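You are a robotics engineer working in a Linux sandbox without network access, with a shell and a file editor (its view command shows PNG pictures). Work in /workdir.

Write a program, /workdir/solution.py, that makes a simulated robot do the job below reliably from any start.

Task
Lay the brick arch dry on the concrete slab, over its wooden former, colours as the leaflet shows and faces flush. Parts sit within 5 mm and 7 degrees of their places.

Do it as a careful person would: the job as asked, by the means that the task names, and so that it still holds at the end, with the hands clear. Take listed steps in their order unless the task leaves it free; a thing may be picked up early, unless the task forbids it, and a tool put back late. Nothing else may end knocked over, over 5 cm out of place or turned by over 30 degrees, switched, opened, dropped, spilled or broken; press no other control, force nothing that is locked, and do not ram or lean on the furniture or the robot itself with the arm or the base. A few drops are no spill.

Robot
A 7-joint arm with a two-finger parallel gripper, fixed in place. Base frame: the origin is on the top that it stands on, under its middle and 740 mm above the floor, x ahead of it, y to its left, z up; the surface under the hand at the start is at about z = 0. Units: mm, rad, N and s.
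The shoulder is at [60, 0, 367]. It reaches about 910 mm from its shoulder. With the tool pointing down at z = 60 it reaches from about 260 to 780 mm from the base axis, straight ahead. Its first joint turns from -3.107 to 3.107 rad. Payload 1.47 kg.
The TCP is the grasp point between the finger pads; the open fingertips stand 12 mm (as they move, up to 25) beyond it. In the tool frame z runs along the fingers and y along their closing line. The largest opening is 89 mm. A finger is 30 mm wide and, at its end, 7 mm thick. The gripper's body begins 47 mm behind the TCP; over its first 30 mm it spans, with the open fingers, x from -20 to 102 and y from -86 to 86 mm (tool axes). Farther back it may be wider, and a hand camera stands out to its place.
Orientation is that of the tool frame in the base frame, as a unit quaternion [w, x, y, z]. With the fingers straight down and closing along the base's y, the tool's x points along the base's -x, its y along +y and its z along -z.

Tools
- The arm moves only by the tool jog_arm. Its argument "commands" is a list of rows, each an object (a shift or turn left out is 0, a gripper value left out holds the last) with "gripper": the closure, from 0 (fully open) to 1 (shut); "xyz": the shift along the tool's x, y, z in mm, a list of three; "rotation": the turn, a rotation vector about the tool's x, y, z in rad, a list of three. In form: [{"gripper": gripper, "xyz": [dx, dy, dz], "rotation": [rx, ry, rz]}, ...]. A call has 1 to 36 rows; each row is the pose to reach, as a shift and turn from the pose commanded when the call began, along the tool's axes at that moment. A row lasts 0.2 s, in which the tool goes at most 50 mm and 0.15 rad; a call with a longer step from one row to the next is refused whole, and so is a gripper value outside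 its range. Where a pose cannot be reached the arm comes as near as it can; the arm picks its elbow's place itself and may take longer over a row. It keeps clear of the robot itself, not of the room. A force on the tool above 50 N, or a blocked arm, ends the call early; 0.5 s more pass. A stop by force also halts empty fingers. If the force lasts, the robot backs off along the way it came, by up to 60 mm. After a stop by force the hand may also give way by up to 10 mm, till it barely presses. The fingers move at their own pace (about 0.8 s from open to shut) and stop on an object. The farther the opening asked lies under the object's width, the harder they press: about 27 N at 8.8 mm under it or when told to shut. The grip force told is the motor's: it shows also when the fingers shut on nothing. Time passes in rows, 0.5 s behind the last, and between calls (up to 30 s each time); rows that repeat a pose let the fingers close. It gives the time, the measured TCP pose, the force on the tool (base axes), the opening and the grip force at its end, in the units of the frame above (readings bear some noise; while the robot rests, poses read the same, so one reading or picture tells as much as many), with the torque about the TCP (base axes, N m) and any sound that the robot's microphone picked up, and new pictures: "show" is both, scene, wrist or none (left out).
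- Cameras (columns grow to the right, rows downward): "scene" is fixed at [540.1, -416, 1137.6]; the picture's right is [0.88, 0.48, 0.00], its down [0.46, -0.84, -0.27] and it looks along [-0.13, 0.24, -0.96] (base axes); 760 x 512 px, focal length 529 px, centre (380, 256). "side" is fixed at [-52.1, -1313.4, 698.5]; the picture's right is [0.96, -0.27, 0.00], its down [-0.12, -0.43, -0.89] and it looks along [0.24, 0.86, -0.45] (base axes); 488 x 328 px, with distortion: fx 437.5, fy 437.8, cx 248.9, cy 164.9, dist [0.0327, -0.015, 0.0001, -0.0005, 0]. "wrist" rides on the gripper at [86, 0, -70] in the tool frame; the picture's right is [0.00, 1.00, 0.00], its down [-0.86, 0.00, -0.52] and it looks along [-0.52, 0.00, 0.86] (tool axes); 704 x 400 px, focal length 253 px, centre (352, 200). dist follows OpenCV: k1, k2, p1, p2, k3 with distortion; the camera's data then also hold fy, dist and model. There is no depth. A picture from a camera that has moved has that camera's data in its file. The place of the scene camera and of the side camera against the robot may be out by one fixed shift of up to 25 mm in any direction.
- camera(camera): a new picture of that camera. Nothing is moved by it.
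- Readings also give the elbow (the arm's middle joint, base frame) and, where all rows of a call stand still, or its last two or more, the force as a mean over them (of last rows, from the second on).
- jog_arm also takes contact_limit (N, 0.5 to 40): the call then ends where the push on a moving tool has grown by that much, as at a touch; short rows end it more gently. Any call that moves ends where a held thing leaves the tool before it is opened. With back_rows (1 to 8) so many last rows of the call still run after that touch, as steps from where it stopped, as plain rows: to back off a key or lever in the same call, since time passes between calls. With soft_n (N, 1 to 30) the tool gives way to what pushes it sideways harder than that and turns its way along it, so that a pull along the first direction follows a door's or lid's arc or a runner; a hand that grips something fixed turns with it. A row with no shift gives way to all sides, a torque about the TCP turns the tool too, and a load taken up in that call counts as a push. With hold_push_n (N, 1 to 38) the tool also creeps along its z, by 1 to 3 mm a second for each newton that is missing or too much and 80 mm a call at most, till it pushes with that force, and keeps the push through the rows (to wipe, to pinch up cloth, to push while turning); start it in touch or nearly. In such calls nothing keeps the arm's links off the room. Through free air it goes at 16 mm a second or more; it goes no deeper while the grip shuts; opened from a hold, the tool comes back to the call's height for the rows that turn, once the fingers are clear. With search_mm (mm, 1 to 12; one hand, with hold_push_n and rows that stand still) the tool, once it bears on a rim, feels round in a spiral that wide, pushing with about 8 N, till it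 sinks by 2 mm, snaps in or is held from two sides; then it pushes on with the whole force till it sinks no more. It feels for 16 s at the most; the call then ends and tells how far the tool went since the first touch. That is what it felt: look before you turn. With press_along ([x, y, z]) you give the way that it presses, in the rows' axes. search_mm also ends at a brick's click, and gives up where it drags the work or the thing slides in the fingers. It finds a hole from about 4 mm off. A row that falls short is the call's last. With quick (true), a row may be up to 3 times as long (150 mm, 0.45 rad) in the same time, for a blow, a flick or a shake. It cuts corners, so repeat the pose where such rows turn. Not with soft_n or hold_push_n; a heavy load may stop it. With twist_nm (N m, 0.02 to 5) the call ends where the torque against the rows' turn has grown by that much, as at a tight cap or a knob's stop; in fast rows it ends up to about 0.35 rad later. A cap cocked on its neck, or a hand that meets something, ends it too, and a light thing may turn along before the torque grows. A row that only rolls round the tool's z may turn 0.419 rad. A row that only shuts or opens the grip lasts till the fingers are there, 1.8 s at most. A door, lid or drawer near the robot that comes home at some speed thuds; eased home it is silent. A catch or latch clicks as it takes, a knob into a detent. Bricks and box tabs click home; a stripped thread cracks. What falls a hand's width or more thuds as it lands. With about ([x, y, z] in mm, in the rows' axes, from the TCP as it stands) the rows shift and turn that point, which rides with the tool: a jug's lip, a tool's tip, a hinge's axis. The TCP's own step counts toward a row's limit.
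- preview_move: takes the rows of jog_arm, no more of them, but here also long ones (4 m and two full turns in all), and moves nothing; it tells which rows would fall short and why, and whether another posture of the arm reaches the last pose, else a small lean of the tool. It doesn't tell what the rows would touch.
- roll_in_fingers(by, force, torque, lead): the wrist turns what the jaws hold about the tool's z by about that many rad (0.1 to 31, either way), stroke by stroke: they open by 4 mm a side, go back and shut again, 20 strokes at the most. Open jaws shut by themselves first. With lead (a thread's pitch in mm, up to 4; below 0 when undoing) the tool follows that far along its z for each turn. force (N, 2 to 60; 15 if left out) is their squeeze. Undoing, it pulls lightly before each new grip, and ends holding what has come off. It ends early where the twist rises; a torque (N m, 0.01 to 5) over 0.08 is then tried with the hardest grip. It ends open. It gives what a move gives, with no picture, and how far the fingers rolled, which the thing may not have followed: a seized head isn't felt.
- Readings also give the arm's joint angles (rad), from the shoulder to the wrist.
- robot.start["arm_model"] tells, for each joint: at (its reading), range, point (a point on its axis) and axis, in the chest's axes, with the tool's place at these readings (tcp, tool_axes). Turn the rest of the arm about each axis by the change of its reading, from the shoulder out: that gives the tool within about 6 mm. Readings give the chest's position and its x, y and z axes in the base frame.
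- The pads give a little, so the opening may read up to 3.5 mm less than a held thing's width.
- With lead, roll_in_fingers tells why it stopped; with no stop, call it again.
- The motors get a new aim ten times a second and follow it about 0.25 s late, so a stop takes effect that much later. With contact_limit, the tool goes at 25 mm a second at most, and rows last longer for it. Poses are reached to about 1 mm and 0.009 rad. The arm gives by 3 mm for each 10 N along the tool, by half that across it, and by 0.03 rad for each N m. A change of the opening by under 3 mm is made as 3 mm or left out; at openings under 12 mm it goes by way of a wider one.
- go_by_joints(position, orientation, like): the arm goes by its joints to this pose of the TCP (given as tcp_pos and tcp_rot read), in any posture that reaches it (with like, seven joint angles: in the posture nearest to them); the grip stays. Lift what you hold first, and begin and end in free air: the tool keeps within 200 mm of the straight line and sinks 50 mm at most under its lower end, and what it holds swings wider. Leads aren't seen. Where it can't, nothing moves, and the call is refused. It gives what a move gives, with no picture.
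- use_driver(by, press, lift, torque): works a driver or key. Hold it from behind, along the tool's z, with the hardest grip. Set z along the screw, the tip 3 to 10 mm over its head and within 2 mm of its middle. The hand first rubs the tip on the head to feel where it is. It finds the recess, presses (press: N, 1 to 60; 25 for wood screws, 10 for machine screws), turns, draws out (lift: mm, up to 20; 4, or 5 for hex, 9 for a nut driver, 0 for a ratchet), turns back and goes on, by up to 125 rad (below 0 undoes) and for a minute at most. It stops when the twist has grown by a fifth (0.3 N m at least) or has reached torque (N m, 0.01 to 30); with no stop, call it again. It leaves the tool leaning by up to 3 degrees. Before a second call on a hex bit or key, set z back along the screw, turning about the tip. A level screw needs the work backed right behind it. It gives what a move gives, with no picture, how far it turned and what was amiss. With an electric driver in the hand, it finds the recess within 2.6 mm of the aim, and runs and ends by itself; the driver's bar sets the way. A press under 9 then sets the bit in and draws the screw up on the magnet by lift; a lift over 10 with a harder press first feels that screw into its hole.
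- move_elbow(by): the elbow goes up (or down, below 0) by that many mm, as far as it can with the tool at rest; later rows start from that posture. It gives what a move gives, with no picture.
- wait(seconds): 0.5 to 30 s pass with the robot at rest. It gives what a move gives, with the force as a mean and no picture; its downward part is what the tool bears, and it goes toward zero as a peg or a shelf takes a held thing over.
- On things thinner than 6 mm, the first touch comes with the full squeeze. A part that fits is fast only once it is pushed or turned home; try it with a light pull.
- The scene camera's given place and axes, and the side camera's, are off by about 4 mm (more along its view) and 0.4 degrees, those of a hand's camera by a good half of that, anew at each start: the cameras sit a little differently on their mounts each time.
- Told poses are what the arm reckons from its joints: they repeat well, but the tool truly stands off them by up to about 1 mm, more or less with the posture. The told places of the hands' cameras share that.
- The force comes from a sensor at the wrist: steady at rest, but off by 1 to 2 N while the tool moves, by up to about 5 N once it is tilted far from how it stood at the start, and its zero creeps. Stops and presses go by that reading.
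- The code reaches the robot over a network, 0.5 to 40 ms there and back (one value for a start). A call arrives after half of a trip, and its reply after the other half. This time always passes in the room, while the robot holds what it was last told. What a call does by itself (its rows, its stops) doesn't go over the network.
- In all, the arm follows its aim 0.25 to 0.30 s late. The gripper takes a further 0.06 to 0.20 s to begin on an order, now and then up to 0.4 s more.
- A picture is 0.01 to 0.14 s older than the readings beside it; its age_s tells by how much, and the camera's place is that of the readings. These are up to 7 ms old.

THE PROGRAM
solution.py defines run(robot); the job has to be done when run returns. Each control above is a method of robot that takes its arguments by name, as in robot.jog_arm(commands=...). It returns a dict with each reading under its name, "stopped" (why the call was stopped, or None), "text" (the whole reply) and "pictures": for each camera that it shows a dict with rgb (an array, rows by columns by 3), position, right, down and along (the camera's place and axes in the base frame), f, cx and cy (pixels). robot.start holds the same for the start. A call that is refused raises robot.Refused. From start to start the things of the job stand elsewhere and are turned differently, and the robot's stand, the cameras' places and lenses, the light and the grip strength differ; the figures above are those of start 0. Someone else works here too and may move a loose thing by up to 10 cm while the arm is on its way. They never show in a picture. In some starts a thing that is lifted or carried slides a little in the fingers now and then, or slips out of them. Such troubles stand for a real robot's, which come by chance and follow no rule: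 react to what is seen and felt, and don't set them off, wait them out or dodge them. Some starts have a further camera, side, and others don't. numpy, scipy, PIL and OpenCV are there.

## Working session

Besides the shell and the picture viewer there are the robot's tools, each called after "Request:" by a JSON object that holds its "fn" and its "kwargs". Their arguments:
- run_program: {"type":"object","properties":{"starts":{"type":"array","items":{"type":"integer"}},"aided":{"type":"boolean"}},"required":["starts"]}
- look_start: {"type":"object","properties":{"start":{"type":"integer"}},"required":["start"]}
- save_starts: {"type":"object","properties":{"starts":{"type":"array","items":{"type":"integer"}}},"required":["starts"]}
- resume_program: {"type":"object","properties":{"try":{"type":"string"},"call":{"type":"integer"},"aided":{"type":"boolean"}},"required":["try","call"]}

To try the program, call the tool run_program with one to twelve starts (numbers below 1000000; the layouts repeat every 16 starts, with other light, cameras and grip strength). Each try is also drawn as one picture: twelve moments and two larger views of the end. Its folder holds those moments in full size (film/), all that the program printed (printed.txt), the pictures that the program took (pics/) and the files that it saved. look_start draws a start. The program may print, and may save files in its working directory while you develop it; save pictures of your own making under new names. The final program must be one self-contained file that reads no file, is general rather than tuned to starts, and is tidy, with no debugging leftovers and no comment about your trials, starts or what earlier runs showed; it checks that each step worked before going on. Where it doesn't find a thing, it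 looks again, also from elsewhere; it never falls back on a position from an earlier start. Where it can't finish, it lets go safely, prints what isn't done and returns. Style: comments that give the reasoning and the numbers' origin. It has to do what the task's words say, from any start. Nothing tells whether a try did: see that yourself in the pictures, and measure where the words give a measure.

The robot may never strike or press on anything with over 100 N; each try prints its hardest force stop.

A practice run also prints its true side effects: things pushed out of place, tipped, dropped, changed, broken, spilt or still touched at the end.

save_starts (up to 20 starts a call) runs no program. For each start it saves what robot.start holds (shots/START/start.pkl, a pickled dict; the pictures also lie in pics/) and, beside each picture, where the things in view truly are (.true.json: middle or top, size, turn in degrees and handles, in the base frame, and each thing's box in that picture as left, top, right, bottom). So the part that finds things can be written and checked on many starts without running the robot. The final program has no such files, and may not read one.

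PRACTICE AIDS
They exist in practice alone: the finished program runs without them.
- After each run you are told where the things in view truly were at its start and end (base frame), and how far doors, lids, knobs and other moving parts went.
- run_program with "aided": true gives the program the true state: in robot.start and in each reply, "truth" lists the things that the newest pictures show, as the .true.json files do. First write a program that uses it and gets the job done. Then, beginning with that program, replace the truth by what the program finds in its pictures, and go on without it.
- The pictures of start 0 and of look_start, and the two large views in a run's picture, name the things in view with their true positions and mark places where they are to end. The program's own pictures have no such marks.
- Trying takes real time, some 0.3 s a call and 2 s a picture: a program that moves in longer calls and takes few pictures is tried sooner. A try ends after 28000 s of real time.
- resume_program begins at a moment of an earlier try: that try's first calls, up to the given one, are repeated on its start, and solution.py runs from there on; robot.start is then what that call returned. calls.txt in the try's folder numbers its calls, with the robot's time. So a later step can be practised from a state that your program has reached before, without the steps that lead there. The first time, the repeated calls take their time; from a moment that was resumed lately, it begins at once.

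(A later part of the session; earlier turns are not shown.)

```bash
cd /workdir && cat src/p4_motion.py src/p5_plan.py
```

```text
# ---------------------------------------------------------------------------------------------
# Moving
# ---------------------------------------------------------------------------------------------

def straight(A, B, step=30.0):
    """Rows from A to B along a straight line, starting and ending slowly.

    A cosine's fastest part is pi / 2 times its mean. It stays below step mm and 0.135 rad a row,
    inside the 50 mm and 0.15 rad that jog_arm allows.
    """
    distance, angle = apart(A, B)
    rows = int(np.ceil(np.pi / 2 * max(distance / step, angle / 0.135, 0.5)))
    turn, shift = turn_of(inverse(A) @ B), B[:3, 3] - A[:3, 3]
    return [shifted(A @ pose(turn=turn * share), shift * share)
            for share in (1 - np.cos(np.pi * np.arange(1, rows + 1) / rows)) / 2]


def thinned(items, count):
    """At most that many of the items, evenly picked, the first and the last among them."""
    return [items[k] for k in np.linspace(0, len(items) - 1, min(len(items), count)).round().astype(int)]


class Arm:
    """The robot's controls, in poses of the base frame."""

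    def __init__(self, robot):
        self.robot = robot
        self.set_opening(FULL_OPENING)
        self.read(robot.start)
        self.aim = self.tool

    def read(self, reply):
        w, x, y, z = reply["tcp_rot"]
        self.tool = pose(reply["tcp_pos"], Rotation.from_quat([x, y, z, w]).as_rotvec())
        self.force = np.array(reply["force"], float)
        self.opening = reply["grip_width"]
        self.joints = np.array(reply["joint angles"], float)
        self.stopped = reply["stopped"]
        self.elbow = np.array(reply["elbow"], float)  #DEV
        self.time = reply["t"]  #DEV

    def rows(self, poses):
        steps = [inverse(self.aim) @ T for T in poses]
        return [{"gripper": self.closure, "xyz": T[:3, 3].tolist(), "rotation": turn_of(T).tolist()}
                for T in steps]

    def follow(self, poses, **options):
        """Run through the poses; False if the arm was stopped or fell short."""
        for first in range(0, len(poses), 36):
            batch = poses[first:first + 36]
            self.read(self.robot.jog_arm(commands=self.rows(batch), **options))
            log('    jog', self.time, len(batch), self.tool[:3, 3], 'err', self.tool[:3, 3] - batch[-1][:3, 3], apart(self.tool, batch[-1])[1] * 1000, 'F', self.force, 'w', self.opening, 'elb', None if joints_for(self.tool) is None else round(np.linalg.norm(links(joints_for(self.tool))[1] - self.elbow)), self.stopped or '')  #DEV
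            if not self.arrived(batch[-1]):
                return False
        return True

    def arrived(self, goal):
        """Whether a move ended at its goal; also notes the pose that the next one starts from.

        That pose is not told and shifts at each stop, so half of what the arm ends off its goal
        is put down to that.
        """
        distance, angle = apart(self.tool, goal)
        there = not self.stopped and distance < 8 and angle < 0.06
        off = inverse(goal) @ self.tool
        self.aim = goal @ pose(off[:3, 3] / 2, turn_of(off) / 2) if there else self.tool
        return there

    def swing(self, joints):
        """Turn the joints evenly to these angles; False if the arm did not get there.

        Long jogs would let the elbow wander. Hops of 0.9 rad at most keep the hand well within
        the 200 mm round the straight line that go_by_joints allows, so it needs no detour.
        """
        hops = int(abs(joints - self.joints)[:6].max() / 0.9) + 1
        for hop in np.linspace(self.joints, joints, hops + 1)[1:]:
            goal = links(hop)[0]
            x, y, z, w = Rotation.from_matrix(goal[:3, :3]).as_quat()
            try:
                self.read(self.robot.go_by_joints(position=goal[:3, 3].tolist(),
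                                                  orientation=[w, x, y, z], like=hop.tolist()))
            except self.robot.Refused as why:
                log('  REFUSED', self.joints, hop, why)  #DEV
                return False
            log('    jog swing', self.time, self.tool[:3, 3], 'err', self.tool[:3, 3] - goal[:3, 3], apart(self.tool, goal)[1] * 1000, 'jerr', abs(self.joints - hop).max(), 'w', self.opening, self.stopped or '')  #DEV
            if not self.arrived(goal):
                return False
        return True

    def can_follow(self, poses):
        """Whether the arm's own control finds all these poses in reach, one after the other."""
        reply = self.robot.preview_move(commands=self.rows(poses))
        if "short" in reply["text"]: log('  preview', self.joints, reply["text"][:400])  #DEV
        return "short" not in reply["text"]

    def line(self, goal, step=30.0, **options):
        distance, angle = apart(self.aim, goal)
        if distance < 0.5 and angle < 0.005:
            return True
        return self.follow([*straight(self.aim, goal, step), goal], **options)

    def set_opening(self, opening):
        """The closures were read off the gripper at a few openings."""
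        self.wanted = opening
        self.closure = float(np.interp(opening, [0, 36, 52.8, 70.7, 88.8], [1, 0.6, 0.4, 0.2, 0]))

    def grip(self, opening):
        self.set_opening(opening)
        return self.follow([self.aim])

    def picture(self):
        return dict(self.robot.camera(camera="wrist")["pictures"]["wrist"], opening=self.opening)


# ---------------------------------------------------------------------------------------------
# Planning
# ---------------------------------------------------------------------------------------------

HOVER = 80.0        # from this far back the camera sees a part whole, and all round it
OFFER = 30.0        # a part is held this far off its seat while both are measured
LIFT = 50.0
EASY = 2.6          # the cost up to which a move is made without looking for a better way


@functools.cache
def hand_points(opening):
    """Points all over the hand, in the tool frame, and the leeway that each one needs."""
    hand = hand_at(np.eye(4), opening)
    fingers, body = hand.kind.solids[:2], hand.kind.solids[2:]
    groups = [s.skin(6) for s in fingers] + [s.skin(15) for s in body]
    leeway = np.concatenate([np.full(len(g), 0 if k < 2 else 4) for k, g in enumerate(groups)])
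    return place(hand.T, np.vstack(groups)), leeway


class Obstacles:
    """The table's top and some things, for asking how near the robot would come to them."""

    def __init__(self, things, table=True):
        self.ground = 0 if table else -np.inf
        solids = [(thing, solid) for thing in things for solid in thing.kind.body]
        normals = [solid.normals @ thing.T[:3, :3].T for thing, solid in solids]
        self.planes = [(n, (solid.offsets + n @ thing.T[:3, 3])[:, None])
                       for n, (thing, solid) in zip(normals, solids)]
        self.middles = np.array([place(thing.T, solid.middle) for thing, solid in solids])
        self.radii = np.array([solid.radius for _, solid in solids])
        self.own = np.array([thing is COLUMN for thing, _ in solids])

    def gap(self, points, leeway=0, skip=False):
        """The least distance of the points, less their leeway; 40 mm stands for plenty."""
        middle = (points.max(0) + points.min(0)) / 2
        reach = (np.linalg.norm(points - middle, axis=1) + leeway).max()
        least = min((points[:, 2] - leeway).min() - self.ground, 40)
        apart_by = np.linalg.norm(self.middles - middle, axis=1) - self.radii - reach
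        for k in np.flatnonzero((apart_by < least) > skip):
            normals, offsets = self.planes[k]
            beyond = normals @ points.T - offsets
            distance = beyond.max(0)
            if len(normals) == 6 and distance.min() > 0:    # faces about square to each other
                distance = np.sqrt((beyond.clip(0) ** 2).sum(0))
            least = min(least, (distance - leeway).min())
        return least

    def hand_gap(self, tool, opening):
        points, leeway = hand_points(2 * round(opening / 2))
        return self.gap(place(tool, points), leeway)

    def links_gap(self, joints):
        """The same for the wrist and the forearm, as a chain of balls.

        The balls grow toward the elbow, which may wander a little. The arm keeps clear of its
        own column by itself.
        """
        tool, elbow, wrist = links(joints)
        flange, knuckle = place(tool, [-Z * 170, -Z * WRIST_TO_TCP])
        balls = np.vstack([np.linspace(flange, knuckle, 3), np.linspace(wrist, elbow, 7)[:5]])
        return self.gap(balls, np.array([44, 46, 52, 62, 66, 74, 82, 90]), self.own)

    def arm_gap(self, tool):
        """That gap for a pose of the tool; -1 if it is out of reach."""
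        joints = joints_for(tool)
        return -1 if joints is None else self.links_gap(joints)


class Grasp:
    """The tool's pose in a part's frame, the width there, and the share of the pads that bears."""

    def __init__(self, T, width, bearing, middle):
        self.T, self.width, self.bearing, self.middle = T, width, bearing, middle
        self.opening = min(width + 18, FULL_OPENING)


@functools.cache
def grasps_of(kind):
    """All the ways to pinch a kind of part, every 10 degrees round each closing line."""
    pad = np.array(list(itertools.product(np.linspace(-13, 13, 5), [0], np.linspace(-35, -2, 7))))
    grasps = []
    for solid, anchor, axis in kind.holds:
        for y, angle in itertools.product((axis, -axis), np.arange(0, 360, 10) * DEG):
            z = pose(turn=axis * angle)[:3, :3] @ np.roll(axis, 1)
            rate = solid.normals @ y
            for across, depth in itertools.product((0, -7, 7, -14, 14), (3, 7, 10.5, 15, 20)):
                tips = frame(anchor + across * np.cross(y, z) + depth * z, np.cross(y, z), y, z)
                points = place(tips, pad)
                room = solid.offsets - points @ solid.normals.T
                half = (room[:, rate > 0.5] / rate[rate > 0.5]).min(1) * (room.min(1) > 0)
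                bears = half > max(half.max() - 2.5, 0)     # the pads give by about that much
                width = 2 * half.max()
                if bears.mean() > 0.3 and width < FULL_OPENING - 4:
                    grasps.append(Grasp(tips @ pose(-Z * fingertip(width)), width, bears.mean(),
                                        points[bears].mean(0)))
    return grasps


def offered(seat):
    """The pose in which a part waits before its seat."""
    return shifted(seat.T, OFFER * seat.way_out)


def pick_gap(part, grasp, others, everything):
    """The least room on the way to a part, round the closing fingers and on lifting it."""
    tool = part.T @ grasp.T
    hover, lifted = tool @ pose(-Z * HOVER), shifted(tool, Z * LIFT)
    yield others.hand_gap(tool, grasp.width)
    yield everything.hand_gap(tool, grasp.opening) + 3 * (grasp.opening == FULL_OPENING)
    yield from (others.arm_gap(T) for T in (tool, hover, lifted))
    for share in (0.25, 0.6, 1):
        yield others.hand_gap(tool @ pose(-Z * HOVER * share), grasp.opening)
        yield others.hand_gap(shifted(tool, Z * LIFT * share), grasp.width)
        yield others.hand_gap(shifted(hover, Z * 120 * share), grasp.opening)


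def put_gap(seat, held, width, others):
    """The same for setting a part down, held in this pose of the tool frame, and leaving it."""
    tool = seat.T @ inverse(held)
    offer, hover = offered(seat) @ inverse(held), tool @ pose(-Z * HOVER)
    yield others.hand_gap(tool, width)
    yield others.hand_gap(tool, width + 14)
    yield from (others.arm_gap(T) for T in (tool, offer, hover))
    for share in (0.25, 0.6, 1):
        yield others.hand_gap(shifted(tool, OFFER * share * seat.way_out), width)
        yield others.hand_gap(tool @ pose(-Z * HOVER * share), width + 14)
        yield others.hand_gap(shifted(offer, Z * 120 * share), width)


def least(gaps, needed=2.5):
    """The least of the gaps; gives up at the first that is too narrow."""
    result = np.inf
    for gap in gaps:
        result = min(result, gap)
        if result < needed:
            return -np.inf
    return result


def best_move(part, seats, things, barred=(), limit=np.inf):
    """The cheapest (cost, grasp, seat) that takes a part to one of the seats; None if none does.

    The cost counts against a leaning hand, little pad on the part, a long lever to its centre
    of mass and narrow gaps.
    """
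    if not seats:
        return None
    rest = [thing for thing in things if thing is not part]
    others, everything = Obstacles(rest), Obstacles([*rest, part])
    grasps = [grasp for grasp in grasps_of(part.kind) if grasp not in barred]
    fingers = np.array([grasp.T[:3, 2] for grasp in grasps])
    levers = np.array([grasp.middle for grasp in grasps]) - part.kind.centre
    weakness = 1.5 * (1 - np.array([grasp.bearing for grasp in grasps]))

    def strain(T):
        lean = np.arccos(np.clip(-fingers @ T[2, :3], -1, 1))
        lever = np.linalg.norm(levers @ T[:2, :3].T, axis=1) / part.kind.radius
        return np.where(lean < 70 * DEG, lean ** 2, np.inf) + 2 * lever ** 2

    ends = [Seat(seat.kind, seat.colour, seat.T @ S, seat.way_out)
            for seat in seats for S in part.kind.symmetries]
    costs = np.array([weakness + strain(part.T) + strain(end.T) for end in ends])
    at_pick = functools.cache(lambda grasp: least(pick_gap(part, grasp, others, everything)))
    best = None
    for index in np.argsort(costs, axis=None):
        end, grasp, cost = ends[index // len(grasps)], grasps[index % len(grasps)], costs.flat[index]
        if cost >= limit:
            break
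        if at_pick(grasp) > 0:
            gaps = np.array([at_pick(grasp), least(put_gap(end, inverse(grasp.T), grasp.width, others))])
            cost += (0.6 * (1 - gaps.clip(-1e9, 6) / 6) ** 2 * 4).sum()
            if gaps[1] > 0 and cost < limit:
                best, limit = (cost, grasp, end), cost
    return best


def resting_places(part, things, table, stances):
    """Seats on roomy spots of the table where the arm works at ease, at eight headings each."""
    grid = table_grid(table, 25, 75) + 25 * Z
    radius = np.linalg.norm((grid - SHOULDER)[:, :2], axis=1)
    room = np.min([t.distance(grid) - 30 * (t.kind in (SLAB, LEAFLET) or t is STAND)
                   for t in things if t is not part], 0) - part.kind.radius
    merit = (np.minimum(room, 70) - 0.3 * (abs(radius - 470) - 90).clip(0)
             - 0.02 * np.linalg.norm(grid - part.centre, axis=1))
    merit[(room < 12) | (radius < 270) | (radius > 680)] = -np.inf
    seats = []
    for _ in range(4):
        if merit.max() > -np.inf:
            spot = grid[merit.argmax()]
            merit[np.linalg.norm(grid - spot, axis=1) < 110] = -np.inf
            bearing = np.arctan2(spot[1], spot[0] - SHOULDER[0])
            turns = np.arange(0, 180 if part.kind is STRAIGHT else 360, 45) * DEG
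            seats += [Seat(part.kind, part.colour, pose(spot * [1, 1, 0], Z * (bearing + a)) @ T, Z)
                      for a in turns for T in stances]
    return seats


def move_aside(part, things, table, barred, seat=None):
    """A move to a free spot on the table; given a seat, to a spot from which it can go on there.

    A part that cannot be turned far enough is set down on an edge, to tip the rest of the way.
    """
    stances = part.kind.stances[:4 - (part.kind is FORMER)]
    if seat:
        stances = [T for T in stances if abs(T[2, 1]) < 0.1
                   and max((T @ S)[2, :3] @ seat.T[2, :3] for S in part.kind.symmetries) > 0.6]
    rest = [thing for thing in things if thing is not part]
    places = resting_places(part, things, table, stances)
    for _ in range(6):
        move = best_move(part, places, things, barred)
        if not move:
            break
        if not seat or best_move(part.at(move[2].T), [seat], rest, limit=EASY):
            return move
        places = [place for place in places if (place.error_to(move[2].T) > 0.1).any()]
    if seat and part.kind is not FORMER and abs(part.T[2, 1]) > 0.5:
        edges = [part.kind.resting_on(-(pose(turn=axis * tip) @ T)[2, :3]) for T in stances[:2]
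                 for axis in (np.cross(T[:3, 1], Z),) for tip in (-25 * DEG, 25 * DEG)]
        return best_move(part, resting_places(part, things, table, edges), things, barred)
    return None


def raised(tool, height):
    """A pose at that height at least, drawn in or out till the arm reaches it; and its joints."""
    offset = (tool[:3, 3] - SHOULDER) * [1, 1, 0]
    toward_easy = unit(offset) * np.sign(450 - np.linalg.norm(offset))
    for pull in range(0, 300, 30):
        trial = shifted(tool, pull * toward_easy + max(height - tool[2, 3], 0) * Z)
        joints = joints_for(trial)
        if joints is not None:
            break
    return trial, joints


def route(start, joints, goal, opening, load, things):
    """A pose to rise to from the start, and the joints to swing to above the goal; or None.

    joints are the angles at the start, if they are known; they hold where no rise is needed.

    The lowest way is taken that keeps 20 mm from all known things and passes above any brick,
    known or not, that rests on the table.
    """
    obstacles = Obstacles(things)
    carried = np.zeros((0, 3)) if load is None else place(load.T, load.kind.skin)
    points, leeway = hand_points(2 * round(opening / 2))
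    points, leeway = np.vstack([points, carried]), np.r_[leeway, np.zeros(len(carried))]

    def clear_swing(angles):
        outline = place(links(angles)[0], points)
        return (outline[:, 2].min() > KEY_LENGTH + 10 and obstacles.gap(outline, leeway) > 20
                and obstacles.links_gap(angles) > 0)

    def clear_line(A, B):
        return all(obstacles.gap(place(T, points), leeway) > 1
                   for T in straight(A, B, 20) if apart(A, T)[0] > 15)

    for height in range(100, 500, 30):
        (up, first), (over, last) = raised(start, height), raised(goal, height)
        if joints is not None and height < start[2, 3] + 5:
            up, first = start, joints
        if first is None or last is None:
            continue
        steps = int(abs(last - first) @ [25, 25, 25, 20, 8, 10, 5]) + 2     # about 30 mm each
        if (all(map(clear_swing, np.linspace(first, last, steps)))
                and clear_line(start, up) and clear_line(goal, over)):
            return up, last
    return None
```

```bash
cd /workdir && cat src/p6_site.py
```

```text
# ---------------------------------------------------------------------------------------------
# Knowing where everything is
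# ---------------------------------------------------------------------------------------------

class Trouble(Exception):
    """The job cannot go on."""


class Site:
    """What is known of the table and of all on it, kept up to date from the wrist camera."""

    def __init__(self, arm):
        self.arm = arm
        self.balance = self.table = self.wall = self.slab = None
        self.correction = np.eye(4)
        self.fixtures = [STAND, COLUMN]
        self.parts = []
        self.seats = arch_seats(np.eye(4))
        self.held = None        # its pose is in the tool frame
        self.arch_in_doubt = False

    @property
    def in_hand(self):
        return self.held.at(self.arm.tool @ self.held.T)

    @property
    def visible(self):
        return self.fixtures + self.parts + ([self.in_hand] if self.held else [])

    @property
    def obstacles(self):
        return [self.wall] + self.fixtures + self.parts

    def floor(self, points):
        """The height of the table or the slab under the points."""
        if self.slab is None:
            return np.zeros(len(points))
        local = place(inverse(self.slab.T), points)
        return self.slab.T[2, 3] * (abs(local[:, :2]) < SLAB.corners.max(0)[:2]).all(1)

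    def on_slab(self, thing):
        return self.floor(thing.centre[None])[0] > 0

    def settled(self, thing):
        """The thing set flat on the table; None if it leans or lies on something else."""
        flat = thing.settled()
        distance, angle = thing.error_to(flat.T)
        square = min(abs(flat.T[2, 1]), 1 - abs(flat.T[2, 1])) < 0.01
        return flat if distance < 3 and angle < 0.07 and square else None

    def missing(self):
        """One seat for each part that is known neither on the table nor in the hand."""
        seats = list(self.seats)
        for part in self.parts + [self.held] * bool(self.held):
            taken = next((seat for seat in seats if seat.suits(part)), None)
            seats = [seat for seat in seats if seat is not taken]
        return seats

    def filling(self, seat):
        """The part that sits well in this seat, if any."""
        return next((part for part in self.parts
                     if seat.suits(part) and (part.error_to(seat.T) < GOOD_FIT).all()), None)

    # Getting about

    def go_over(self, goal, onward=()):
        """Move the hand to above the goal; False unless it can go on there and to the poses after.

        The arm picks its posture as it rises, so the swing is planned anew after each rise.
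        """
        arm, cramped = self.arm, False
        if abs(arm.wanted - arm.opening) > 3 and not self.held:
            arm.grip(arm.wanted)
        for _ in range(12):
            way = route(arm.aim, arm.joints, goal, arm.opening, self.held, self.obstacles)
            if way and way[0] is arm.aim:
                return arm.swing(way[1]) and (not onward or arm.can_follow([goal, *onward]))
            if cramped and not way or way and not arm.line(way[0], 40):
                break
            if not way:
                cramped = True
                self.withdraw()
        log('  NO ROUTE', goal[:3, 3])  #DEV
        return False

    def go_to(self, goal, onward=()):
        return self.go_over(goal, onward) and self.arm.line(goal, 40)

    def withdraw(self):
        """Get the hand out of a tight place, gently and by the roomiest way."""
        arm, obstacles = self.arm, Obstacles(self.obstacles)
        back = -arm.aim[:3, 2]
        ways = [unit(Z + share * back) for share in (0, 0.5, 1, 3, 100)]

        def room(way):
            tools = [shifted(arm.aim, way * distance) for distance in (8, 20, 35, 60)]
            gaps = [obstacles.hand_gap(T, arm.opening) for T in tools]
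            if self.held:
                gaps += [obstacles.gap(place(T @ self.held.T, self.held.kind.skin)) for T in tools]
            return np.minimum(gaps, 10).sum() + 5 * way[2]

        arm.line(shifted(arm.aim, 60 * max(ways, key=room)), contact_limit=20)

    # Taking pictures

    def views_of(self, pictures):
        return [View(p, self.balance, self.correction, p["opening"]) for p in pictures]

    def look(self):
        return self.views_of([self.arm.picture()])[0]

    def pictures_from(self, poses):
        """Pictures from those of the poses that are in reach and well clear of everything."""
        obstacles = Obstacles(self.obstacles)
        return [self.arm.picture() for T in poses
                if min(obstacles.hand_gap(T, FULL_OPENING), obstacles.arm_gap(T)) > 25
                and self.go_to(T)]

    def tour(self, offset=0.0):
        """Pictures of the whole table: a near ring looking inward, a far ring looking down."""
        poses = []
        for radius, lean in ((270, 0.15), (610, 0.5)):
            ring = [aimed_at(place(pose(SHOULDER * [1, 1, 0], Z * b), X * radius), 480, b, lean)
                    for b in np.arange(120, -121, -5) * DEG + offset]
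            ring = [T for T in ring if self.wall.distance(T[:3, 3]) > 150
                    and inside_table(self.table, T[:3, 3]) > -30]
            poses = poses[::-1] + thinned(ring, len(ring) // 6 + 2)
        return self.pictures_from(poses)

    def round_about(self, point, height, slants=None):
        """Pictures of one spot with the TCP that high, at these headings and leans of the hand.

        If none are given: from both sides and from beyond it, as seen from the robot.
        """
        bearing = np.arctan2(point[1], point[0] - SHOULDER[0])
        slants = slants or [(bearing + heading, lean) for heading, lean in (
            (1.5, 0.05), (1.5, 0.8), (0, 0.05), (0, 0.7), (-1.5, 0.8), (-1.5, 0.05))]
        trials = [[aimed_at(point, d, *slant) for d in range(200, 900, 10)] for slant in slants]
        return self.pictures_from([next(T for T in poses if T[2, 3] > height) for poses in trials])

    # Finding things

    def find_table(self, pictures, views_of):
        hues_seen = [hue for hue in (table_hue(picture["rgb"]) for picture in pictures) if hue]
        if not hues_seen:
            raise Trouble("the table is not to be seen")
        self.balance = np.median(hues_seen, 0)
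        views = views_of(pictures)
        self.table = table_outline(views)
        self.wall = wall_behind(self.table)
        return views

    def survey(self):
        """Find the leaflet and the slab, fit the camera's mount to the slab, find the parts."""
        self.find_table([self.arm.robot.start["pictures"]["scene"]],
                        lambda pictures: [View(pictures[0], self.balance)])
        # Until all is known the hand stays well above the leaflet's top, the highest thing here.
        up, upright = raised(self.arm.aim, 370)
        if self.arm.line(up) and upright is not None:
            self.arm.swing(upright)
        pictures = []
        for offset in (0, 12 * DEG, -12 * DEG):
            pictures += self.tour(offset)
            views = self.find_table(pictures, self.views_of)
            leaflet = search(views, self.fixtures, self.table, [LEAFLET], GREY, self.floor,
                             [GREY, BEIGE, RED])
            slab = search(views, self.fixtures + leaflet, self.table, [SLAB], GREY, self.floor)
            if slab and leaflet:
                break
        else:
            raise Trouble("the slab and the leaflet were not both found")
        slab, leaflet = slab[0], leaflet[0]
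        self.fixtures += [leaflet, slab]
        views += self.views_of(self.round_about(slab.centre, 310))
        self.correction = calibrate(views, [slab], self.fixtures, self.correction)
        self.slab, self.seats = slab, arch_seats(slab.T)
        # The leaflet's outline says little about its place along the table: that is tried by steps.
        trials = [fit_edges(leaflet.at(leaflet.T @ pose(Y * shift)), views, [slab], ON_TABLE,
                            reaches=(4, 2)) for shift in range(-40, 41, 10)]
        leaflet.T = max(trials, key=lambda trial: edge_match(trial, views, [slab])).T
        log('slab', slab.T[:3, 3], turn_of(slab.T), 'mount', self.correction[:3, 3], turn_of(self.correction) * 1000, len(views), 'leaflet', leaflet.centre, edge_match(leaflet, views, [slab]))  #DEV
        self.find_parts(views)

    def find_parts(self, views, near=None):
        """Search pictures for the missing parts; near a given spot also for ones that lean."""
        for colour, family in SORTS:
            def wanted():
                return [seat.kind for seat in self.missing()
                        if seat.colour == colour and seat.kind in family]

            if wanted():
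                kinds = [kind for kind in family if kind in wanted()]
                self.parts += search(views, self.visible, self.table, kinds, colour, self.floor,
                                     most=len(wanted()))
            for kind in family:     # one too many of a kind was taken for the wrong one
                alike = [p for p in self.parts if p.kind is kind and p.colour == colour]
                if wanted() and len(alike) > sum(seat.suits(p) for seat in self.seats for p in alike[:1]):
                    self.parts.remove(min(alike, key=lambda p: edge_match(p, views, self.visible)))
                    self.parts += search(views, self.visible, self.table, wanted()[:1], colour, self.floor)
            for kind in wanted() if near is not None else []:
                self.parts += search_anyhow(views, self.visible, self.table, [kind], colour, near)
        log('found', len(self.parts), 'missing', *map(str, self.missing()))  #DEV

    def refit(self, part, views):
        """The part as the pictures show it near its known pose; None if they do not."""
        flat = self.settled(part)
        others = [thing for thing in self.visible if thing is not part]
        fitted = fit_edges(flat or part, views, others, NEAR_FLAT if flat else NEARBY,
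                           reaches=(5, 3, 2, 1.5, 1))
        match, share = edge_match(fitted, views, others), colour_shares(fitted, views, others)
        log('  refit', str(part), fitted.centre, 'moved', fitted.centre - part.centre, fitted.error_to(part.T)[1] / DEG, 'match', match, share[part.colour], share.sum(), bool(flat))  #DEV
        return fitted if match > 0.6 and share[part.colour] > 0.8 * share.sum() else None

    def review(self, views):
        """Forget the loose parts where the pictures show bare table; doubt the arch likewise."""
        for part in list(self.parts):
            share = colour_shares(part, views, self.visible)
            if self.on_slab(part) and share.sum() - share[part.colour] > 0.25:
                log('  doubt', str(part), part.centre, share)  #DEV
                self.arch_in_doubt = True
            elif not self.on_slab(part) and share[TABLE] > 0.15:
                log('  gone', str(part), part.centre, share)  #DEV
                self.parts.remove(part)

    def update(self, view):
        """Take in what one picture shows to have moved."""
        count = len(self.parts)
        self.review([view])
        if len(self.parts) < count:
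            self.find_parts([view])

    def inspect_arch(self):
        """Measure all that stands on the slab anew, from its far face, its ends and above."""
        face = self.slab.T[:3, 1] * np.sign(self.slab.T[:3, 1] @ (self.slab.centre - SHOULDER))
        facing = np.arctan2(face[1], face[0])
        slants = [(facing + heading, lean) for heading, lean in (
            (1.3, 0.0), (0.6, -0.3), (0, 0.6), (0, -0.3), (-0.6, -0.3), (-1.3, 0.0))]
        views = self.views_of(self.round_about(place(self.slab.T, Z * 110), 330, slants))
        for part in sorted(filter(self.on_slab, self.parts), key=lambda part: part.centre[2]):
            seen = self.refit(part, views)
            if seen:
                part.T = seen.T
            elif colour_shares(part, views, self.visible).sum() > 0.7:      # not merely hidden
                self.parts.remove(part)
        log('  ARCH', [[round(v, 1) for v in min((p.error_to(s.T) / [1, DEG] for p in self.parts if s.suits(p)), key=sum, default=[99])] for s in self.seats])  #DEV
        self.review(views)
        if self.missing():
            self.find_parts(views, self.slab.centre)
        self.arch_in_doubt = False

    def recover(self, near, offset):
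        """Look for the missing parts round a spot, and failing that all over the table."""
        near = near * [1, 1, 0]
        for take in (lambda: self.round_about(near, 310), lambda: self.tour(offset)):
            if self.missing():
                views = self.views_of(take())
                self.review(views)
                self.find_parts(views, near)

    # Measuring at close range

    def drift(self, view):
        """The small shift by which this picture shows the slab and the former off their poses.

        It takes out the arm's own error near the seat. Without a plain sight of both it is nil.
        """
        former = self.filling(self.seats[0])
        guide = Thing(SLAB_WITH_FORMER, GREY, self.slab.T)
        others = [thing for thing in self.visible if thing not in (former, self.slab)]
        fitted = fit_edges(guide, [view], others, DRIFT, reaches=(2.5, 1.5, 1, 1))
        log('  drift', place(inverse(guide.T), fitted.T[:3, 3]), turn_of(inverse(guide.T) @ fitted.T) * 1000, edge_match(fitted, [view], others))  #DEV
        plain = former and edge_match(fitted, [view], others) > 0.8
        return fitted.T @ inverse(guide.T) if plain else np.eye(4)

    def fit_held(self, view, start):
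        """The held part fitted to a picture from a first guess, and how well that matches."""
        part = fit_edges(start, [view], self.parts, IN_FINGERS, view.tool @ pose(Z * 6),
                         reaches=(6, 4, 2, 1.5, 1))
        share = colour_shares(part, [view], self.parts)
        match = edge_match(part, [view], self.parts) - (share.sum() - share[part.colour])
        return match, part

    def measure_held(self, view):
        """Measure, in free air, how the part sits in the fingers; False if that does not show."""
        expected = self.held.at(view.tool @ self.held.T)
        match, part = self.fit_held(view, expected)
        if match < 0.8:     # it may have slid or turned between the pads
            pads = view.tool @ pose(Z * 6)
            slips = itertools.product(range(-24, 25, 4), range(-12, 33, 4), range(-48, 49, 6))
            poses = np.array([pads @ pose([x, 0, z], Y * a * DEG) @ inverse(pads) @ expected.T
                              for x, z, a in slips])
            scores = Evidence([view], [part.colour], []).score(part.kind, poses, 12)
            trials = [self.fit_held(view, expected.at(poses[k])) for k in np.argsort(-scores)[:40:2]]
            match, part = max([(match + 0.1, part), *trials], key=lambda trial: trial[0])
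        held = self.held.at(inverse(view.tool) @ part.T)
        log('  held', held.centre - self.held.centre, turn_of(held.T @ inverse(self.held.T)) / DEG, 'match', match)  #DEV
        if match > 0.5:
            self.held = held
        return match > 0.5

    def has_slid(self, view):
        """Whether the part no longer sits in the fingers as it was measured."""
        expected = self.held.at(view.tool @ self.held.T)
        match, part = self.fit_held(view, expected)
        log('  slid?', part.error_to(expected.T) / [1, DEG], 'match', match)  #DEV
        return match < 0.5 or (part.error_to(expected.T) > [1.5, 2 * DEG]).any()
```

```bash
cd /workdir && cat src/p7_work.py; cat dev/devhead.py
```

```text
# ---------------------------------------------------------------------------------------------
# Building
# ---------------------------------------------------------------------------------------------

class Mason:
    """Brings the parts to their seats one by one, and puts right what goes wrong on the way."""

    def __init__(self, arm, site):
        self.arm, self.site = arm, site
        self.barred = set()     # grasps that have just failed
        self.width = 0.0        # of what is held

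    def laid(self):
        """For each seat, the part that sits well in it and on well laid ones; else None."""
        parts = []
        for k, seat in enumerate(self.site.seats):
            below = parts[-2:] if seat.kind is KEYSTONE else parts[max(k - 2, 0):][:1]
            parts.append(self.site.filling(seat) if all(below) else None)
        return parts

    def build(self):
        site = self.site
        searches, lost, checked = 0, 0, False
        for _ in range(110):
            if _time.time() > T0 + 1700: raise Trouble('DEV time limit')  #DEV
            laid = self.laid()
            seat = None if all(laid) else site.seats[laid.index(None)]
            lacking = seat and not any(seat.suits(p) and p not in laid for p in site.parts)
            if site.held:
                self.unload()
            elif site.arch_in_doubt or not (seat or checked):
                self.arm.set_opening(FULL_OPENING)
                site.inspect_arch()
                checked = True
            elif not seat:
                return
            elif len(site.missing()) > lost or lacking:
                searches = searches + 1 if len(site.missing()) <= lost else 0
                if searches > 2:
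                    raise Trouble(f"a {seat} is nowhere to be seen")
                self.arm.set_opening(FULL_OPENING)
                site.recover(self.arm.tool[:3, 3], searches * 10 * DEG)
                lost = len(site.missing())
            else:
                checked, lost = False, len(site.missing())
                self.make_move(*self.choose(seat, laid))
        raise Trouble("too many attempts have failed")

    def choose(self, seat, laid):
        """The next part to move, with its grasp and where it goes."""
        site = self.site
        things = site.obstacles
        spare = [part for part in site.parts if part not in laid]
        empty = [s for s, part in zip(site.seats, laid) if not part]
        astray = [part for part in spare
                  if min(s.distance(place(part.T, part.kind.skin)).min() for s in empty) < 4]

        def aside(parts, onward=None):
            for part in parts:
                move = move_aside(part, things, site.table, self.barred, onward)
                if move:
                    return part, move
            return None

        # What lies where the arch is to be goes first, from the top down.
        if len(astray) > 1 or astray and not seat.suits(astray[0]):
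            choice = aside(sorted(astray, key=lambda part: -part.centre[2]))
            if not choice:
                raise Trouble(f"a {astray[0]} lies in the way and cannot be taken")
            return choice
        suited = astray or [part for part in spare if seat.suits(part)]
        best, cost = None, np.inf
        for part in suited:
            move = best_move(part, [seat], things, self.barred, cost)
            best, cost = ((part, move), move[0]) if move else (best, cost)
        if cost < EASY:
            return best
        choice = aside(self.in_the_way(suited, [seat], spare, EASY)) or aside(suited, seat)
        if choice and choice[1][0] < cost:
            return choice
        for part in [] if best else suited:
            places = resting_places(part, things, site.table, part.kind.stances)
            choice = aside(self.in_the_way([part], places, spare, np.inf)) or aside([part])
            if choice:
                return choice
        if best:
            return best
        raise Trouble(f"there is no way to bring a {seat}")

    def in_the_way(self, parts, seats, spare, limit):
        """The loose parts that keep one of these parts from being taken to one of the seats."""
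        fixed = [thing for thing in self.site.obstacles if thing not in spare]
        for part in parts:
            move = best_move(part, seats, fixed, self.barred, limit)
            if move:
                _, grasp, end = move
                alone = {other: Obstacles([other], table=False) for other in spare if other is not part}
                return [other for other, it in alone.items() if min(
                    *pick_gap(part, grasp, it, it), *put_gap(end, inverse(grasp.T), grasp.width, it)) < 5]
        return []

    def make_move(self, part, move):
        _, grasp, seat = move
        log('MOVE', sum(map(bool, self.laid())), str(part), part.centre, '->', seat.centre, 'cost', move[0], 'w', grasp.width, 'lean', round(np.arccos(-.99999 * (part.T @ grasp.T)[2, 2]) / DEG), round(np.arccos(-.99999 * (seat.T @ grasp.T)[2, 2]) / DEG), 'real', _time.time() % 10000)  #DEV
        if self.has_way(part, grasp, seat) and self.pick(part, grasp) and self.put(seat):
            self.barred.clear()

    def bar(self, grasp):
        """Rule out a grasp that failed, and those much like it."""
        kind = next(kind for kind in (STRAIGHT, WEDGE, KEYSTONE, FORMER) if grasp in grasps_of(kind))
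        self.barred |= {other for other in grasps_of(kind) if apart(other.T, grasp.T)[1] < 0.1}

    def has_way(self, part, grasp, seat):
        """Whether there is a way to carry the part from where it is to its seat."""
        if route(shifted(part.T @ grasp.T, Z * LIFT), None, offered(seat) @ grasp.T, grasp.width,
                 part.at(inverse(grasp.T)), [t for t in self.site.obstacles if t is not part]):
            return True
        log('  no way')  #DEV
        self.bar(grasp)
        return False

    def pick(self, part, grasp):
        """Look at the part from just above, grip it and lift it; False if it is not held."""
        arm, site = self.arm, self.site
        arm.set_opening(grasp.opening)
        tool = part.T @ grasp.T
        if not site.go_to(tool @ pose(-Z * HOVER), [tool, shifted(tool, Z * LIFT)]):
            return self.mishap(grasp)
        view = site.look()
        seen = site.refit(part, [view])
        if seen:
            part.T = seen.T
        elif site.on_slab(part):
            site.arch_in_doubt = True
            return False
        else:
            site.parts.remove(part)
            site.find_parts([view])
        site.update(view)
        rest = [thing for thing in site.obstacles if thing is not part]
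        if part not in site.parts or least(
                pick_gap(part, grasp, Obstacles(rest), Obstacles([*rest, part])), 1.5) < 0:
            return False
        tool = part.T @ grasp.T
        if not (arm.line(tool @ pose(-Z * (HOVER - 15))) and arm.line(tool, contact_limit=8)):
            return self.mishap(grasp)
        arm.grip(grasp.width - 14)      # 9 mm under the width gives the full squeeze
        if abs(arm.opening + 1 - grasp.width) > 4:
            arm.grip(grasp.opening)
            return self.mishap(None)
        site.parts.remove(part)
        site.held, self.width = part.at(inverse(arm.tool) @ part.T), arm.opening
        arm.line(shifted(tool, Z * LIFT), 15)
        return self.still_holding()

    def mishap(self, grasp):
        """Something was not where it was thought to be: back away, to look again."""
        log('  MISHAP', self.arm.stopped)  #DEV
        if grasp:
            self.bar(grasp)
        self.site.withdraw()
        self.site.update(self.site.look())
        return False

    def still_holding(self):
        """The fingers close further when the part has slipped out."""
        site = self.site
        if "left" in (self.arm.stopped or "") or "held" in (self.arm.stopped or ""):
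            self.arm.follow([self.arm.aim])
        if site.held and self.arm.opening < self.width - 6:
            log('  DROPPED', site.in_hand.centre)  #DEV
            site.arch_in_doubt |= site.slab.distance(site.in_hand.centre * [1, 1, 0]) < 120
            site.held = None
            site.withdraw()
        return site.held is not None

    def put(self, seat):
        """Set the held part down in a seat and let go; False if that did not come about."""
        arm, site = self.arm, self.site
        for _ in range(4):
            end = seat.T @ inverse(site.held.T)
            arrived = site.go_over(offered(seat) @ inverse(site.held.T), [end, end @ pose(-Z * HOVER)])
            if not (self.still_holding() and arrived):
                return False
            view = site.look()
            known = site.measure_held(view)
            site.update(view)
            free = Obstacles(site.parts).gap(place(seat.T, seat.kind.skin)) > -3.5
            room = least(put_gap(seat, site.held.T, self.width, Obstacles(site.obstacles)), 1)
            if not (known and free and room > 0) or site.arch_in_doubt and site.on_slab(seat):
                log('  cannot put', known, free, room)  #DEV
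                return False
            outcome = self.lower(seat)
            log('  outcome', outcome)  #DEV
            if outcome == "seated":
                self.let_go(site.on_slab(seat))
                return True
            if outcome == "dropped":
                return False
            site.arch_in_doubt |= site.on_slab(seat) and outcome == "blocked"
            arm.line(shifted(arm.aim, OFFER * seat.way_out), 10, contact_limit=15)
            if not self.still_holding() or outcome == "blocked":
                return False
        return False

    def lower(self, seat):
        """Bring the held part into its seat, by sight and then by feel; says how that ended."""
        arm, site = self.arm, self.site
        drift = np.eye(4)

        def tool_at(gap):
            return shifted(drift @ seat.T, gap * seat.way_out) @ inverse(site.held.T)

        # Any turn that the measuring asks for is made up in the free air.
        arm.line(shifted(tool_at(OFFER), Z * max(arm.aim[2, 3] - tool_at(OFFER)[2, 3], 0)))
        for gap in (OFFER, 6):
            arrived = arm.line(tool_at(gap), contact_limit=6)
            if not self.still_holding():
                return "dropped"
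            if not arrived:
                break
            view, free_force = site.look(), arm.force
            if site.has_slid(view):
                return "slid"
            drift = site.drift(view) if site.on_slab(seat) else drift
        if not arrived and gap == OFFER:
            return "blocked"
        # The last of the way at 5 mm/s, for the arm stops a quarter of a second late. A part that
        # touches early is riding on a rim or a neighbour, and is eased the way that it is pushed.
        for _ in range(5):
            if apart(arm.tool, tool_at(0))[0] > 3.5:
                arm.line(tool_at(2.5), 2, contact_limit=4)
            if not arm.stopped or apart(arm.tool, tool_at(0))[0] < 3.5:
                arm.line(tool_at(0), 1, contact_limit=4)
            if not self.still_holding():
                return "dropped"
            log('  at', place(inverse(site.slab.T), site.in_hand.centre) - place(inverse(site.slab.T), seat.centre), site.in_hand.error_to(seat.T)[1] / DEG, 'F', arm.force - free_force)  #DEV
            if apart(arm.tool, tool_at(0))[0] < 2.8:
                return "seated"
            push = np.cross(seat.way_out, np.cross(arm.force - free_force, seat.way_out))
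            ease = 0.7 * unit(push) * (np.linalg.norm(push) > 0.5)
            drift = shifted(drift, ease)
            arm.line(shifted(arm.aim, ease + 3 * seat.way_out))
        return "blocked"

    def let_go(self, on_arch):
        """Open, back away and see how the part has come to rest."""
        arm, site = self.arm, self.site
        part, site.held = site.in_hand, None
        site.parts.append(part)
        arm.grip(self.width + 14)
        arm.line(arm.aim @ pose(-Z * HOVER), 20)
        view = site.look()
        seen = site.refit(part, [view])
        if seen:
            part.T = inverse(site.drift(view)) @ seen.T if on_arch else seen.T
            log('  LAID', [(k, place(inverse(site.slab.T), part.centre) - place(inverse(site.slab.T), s.centre), round(part.error_to(s.T)[1] / DEG, 1)) for k, s in enumerate(site.seats) if part.error_to(s.T)[0] < 15])  #DEV
        elif not on_arch:
            site.parts.remove(part)
            site.find_parts([view])
        site.arch_in_doubt |= on_arch and part not in self.laid()
        site.update(view)

    def unload(self):
        """Set a part that could not be laid down on a free spot of the table."""
        site = self.site
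        if Obstacles(site.obstacles).gap(place(site.in_hand.T, site.held.kind.skin)) < 30:
            site.withdraw()
        if not self.still_holding():
            return
        site.measure_held(site.look())
        others, held = Obstacles(site.obstacles), site.held
        places = [Seat(s.kind, s.colour, s.T @ S, Z) for S in held.kind.symmetries
                  for s in resting_places(held, site.obstacles, site.table, held.kind.stances[:3])]
        for seat in sorted(places, key=lambda seat: (seat.T @ inverse(held.T))[2, 2]):
            if least(put_gap(seat, held.T, self.width, others)) > 0:
                self.put(seat)
                return
        raise Trouble(f"there is no place to set the {held} down")


def run(robot):
    arm = Arm(robot)
    site = Site(arm)
    log('start', _time.time() % 10000)  #DEV
    try:
        site.survey()
        import pickle; pickle.dump((site.table, [([STRAIGHT, WEDGE, KEYSTONE, FORMER, SLAB, LEAFLET].index(k.kind), k.colour, k.T) for k in site.visible[2:]]), open('world.pkl', 'wb'))  #DEV
        Mason(arm, site).build()
    except Trouble as why:
        print("Not done:", why)
    log('end', _time.time() % 10000, _time.process_time())  #DEV

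DEBUG = False
import time as _time
np.set_printoptions(precision=2, suppress=True, linewidth=200, legacy='1.25')
def log(*a):
    with open('log.txt', 'a') as f:
        print(*[round(x, 2) if isinstance(x, float) else x for x in a], file=f)
T0 = _time.time()
```

```bash
cd /workdir && cat dev/summ.py dev/pics.py dev/ed.py; ls runs | tail -12; ls runs/012_start5 runs/012_start5/pics | head -20; cat runs/012_start5/pics/$(ls runs/012_start5/pics | grep json | sed -n 40p)
```

```text
# summ.py glob: the unusual events of each try
import sys,glob,re,os
for run in sorted(glob.glob('/workdir/runs/'+sys.argv[1]),key=lambda r:(r.split('_start')[0],int(r.split('_start')[1]))):
    if not os.path.exists(run+'/log.txt'): continue
    L=open(run+'/log.txt').read().splitlines(); ev=[]; k='-'; t=0; laid=[]; arch=''
    for l in L:
        w=l.split()
        if not w: continue
        if w[0]=='jog': t=w[2] if w[1]=='swing' else w[1]
        tag=None
        if w[0]=='MOVE': k=w[1]; n=locals().get('n',0)+1
        elif w[0] in('MISHAP','DROPPED','doubt','gone','cannot','NO','REFUSED','preview','no'): tag=w[0]
        elif w[0]=='outcome' and w[1]!='seated': tag=w[1]
        elif w[0]=='found' and (w[1]!='16' or k!='-'): tag='found'+w[1]
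        elif w[0]=='ARCH': arch=l; tag='ARCH'
        elif w[0]=='LAID' and w[1]=='[]': tag='aside'
        elif w[0]=='held':
            v=[float(x) for x in re.findall(r'-?\d+\.?\d*',l)]
            if max(map(abs,v[:6]))>2.5: tag=f'slide({max(map(abs,v[:3])):.0f}mm,{max(map(abs,v[3:6])):.0f}d,m{v[6]})'
        if 'passed its limit' in l and w[0]=='jog': tag='FORCE'
        if tag: ev.append(f'{k}@{float(t):.0f}:{tag}')
    e=[[float(x) for x in p.split(',')] for p in re.findall(r'\[([\d., ]+)\]',arch)]
    st=[float(l.split()[1]) for l in L if l.split()[:1] in(['start'],['end'])]
    print(run[14:],'moves',sum(l.startswith('MOVE') for l in L),'real',round((st[-1]-st[0])%10000),'worst',e and (max(x[0] for x in e),max(x[-1] for x in e)),' '.join(ev[:int(sys.argv[2]) if len(sys.argv)>2 else 14]),len(ev))
# pics.py run cols scale t0-t1 ...: montage of the wrist pictures taken in these spans of robot time -> v/a.png
import sys,glob,cv2,numpy as np,os
def listing(run):
    ts=[float(l.split()[1]) for l in open(run+'/calls.txt') if l.split()[-1]=='camera']
    fs=sorted(glob.glob(run+'/pics/*_wrist.png'),key=lambda f:int(os.path.basename(f).split('_')[0]))[1:]
    return list(zip(ts,fs))
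if __name__=='__main__':
    run='/workdir/runs/'+sys.argv[1]; cols=int(sys.argv[2]); sc=float(sys.argv[3]); ims=[]
    for t,f in listing(run):
        if any(float(a.split('-')[0])<=t<=float(a.split('-')[1]) for a in sys.argv[4:]):
            im=cv2.resize(cv2.imread(f),None,fx=sc,fy=sc,interpolation=cv2.INTER_AREA if sc<1 else cv2.INTER_CUBIC)
            cv2.putText(im,f'{t} {os.path.basename(f)[:-10]}',(4,14),0,.5,(0,255,255)); ims.append(im)
    ims+=[ims[0]*0]*(-len(ims)%cols)
    cv2.imwrite('/workdir/v/a.png',np.vstack([np.hstack(ims[k:k+cols]) for k in range(0,len(ims),cols)]))

def sub(path, pairs):
    path='/workdir/src/'+path
    s=open(path).read()
    for a,b in pairs:
        assert s.count(a)==1,(path,a,s.count(a))
        s=s.replace(a,b)
    open(path,'w').write(s)
def between(path,a,b,new):
    path='/workdir/src/'+path
    s=open(path).read(); i=s.index(a); j=s.index(b,i) if b else len(s)
    open(path,'w').write(s[:i]+new+s[j:])
008_start0
008_start1
009_start1
010_start0
010_start1
011_start1
012_start0
012_start1
012_start2
012_start3
012_start4
012_start5
runs/012_start5:
calls.txt
film
film.png
log.txt
pics
printed.txt
solution.py
world.pkl

runs/012_start5/pics:
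000_scene.json
000_scene.png
000_side.json
000_side.png
000_wrist.json
000_wrist.png
008_wrist.json
008_wrist.png
012_wrist.json
{"position": [413.9, -339.9, 378.0], "right": [-0.9837, -0.1798, -0.0031], "down": [-0.1224, 0.6569, 0.7439], "along": [-0.1316, 0.7323, -0.6682], "f": 252.9, "cx": 352.0, "cy": 200.0, "age_s": 0.048}
```

```bash
cd /workdir && for k in 0 1 2 3 5; do echo == $k; grep -h "slid?" runs/012_start$k/log.txt | awk '{gsub(/[\[\]]/,""); if ($2>1.2 || $3>1.5 || $5<0.6) printf "(%s %s %s) ", $2,$3,$5}'; echo; grep -c "slid?" runs/012_start$k/log.txt; done
```

```text
== 0
(1.31 1.08 0.81) (0.88 1.19 0.55) (6.72 6.98 0.76) (6.97 7.58 0.73) (6.79 7.21 0.74) (6.7 7.04 0.78) (1.08 1.53 0.91) (1.94 0.46 0.74) (2.22 0.66 0.71) (2.42 0.66 0.71) (1.71 0.42 0.79) (1.72 1.15 0.69) (1.54 2.76 0.74) (2.1 4.22 0.7) (1.41 2.52 0.84) (1.3 2.33 0.89) (0.96 1.92 0.9) (0.19 1.56 0.65) (8.41 9.27 0.81) 
98
== 1
(3.08 4.33 0.57) 
36
== 2
(2.07 0.85 0.88) (0.73 1.92 0.69) (0.19 2.12 0.97) (0.21 2.17 0.97) (0.22 2.17 0.97) (0.21 2.15 0.97) (1.13 2.42 0.81) (0.88 1.91 0.9) (8.66 8.71 0.6) (9.62 9.61 0.48) (11.46 13.1 0.56) (11.39 13.07 0.58) (10.9 12.3 0.43) (9.7 11.52 0.42) (10.37 10.29 0.53) (10.35 10.26 0.53) (9.98 10.08 0.47) (9.89 9.98 0.45) (10.18 10.39 0.46) (9.92 9.87 0.45) (11.13 12.61 0.39) (12.1 13.32 0.38) (11.93 13.18 0.49) (12.02 13.28 0.48) (11.45 13.38 0.51) (11.77 13.63 0.49) (11.4 13.23 0.51) (12.41 14.4 0.45) (10.58 10.46 0.43) (10.57 10.42 0.49) (10.84 10.82 0.49) (10.61 10.49 0.36) (11.48 12.67 0.43) (11.48 12.65 0.42) (11.16 12.18 0.47) (11.27 12.35 0.4) (8.63 8.4 0.59) (8.75 8.56 0.59) (9.47 9.77 0.6) (9.14 9.24 0.58) 
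122
== 3
(1.66 0.94 0.82) (1.9 0.76 0.79) (1.74 0.88 0.8) 
56
== 5
(4.17 2.05 0.83) (6.37 2.25 0.97) 
36
```

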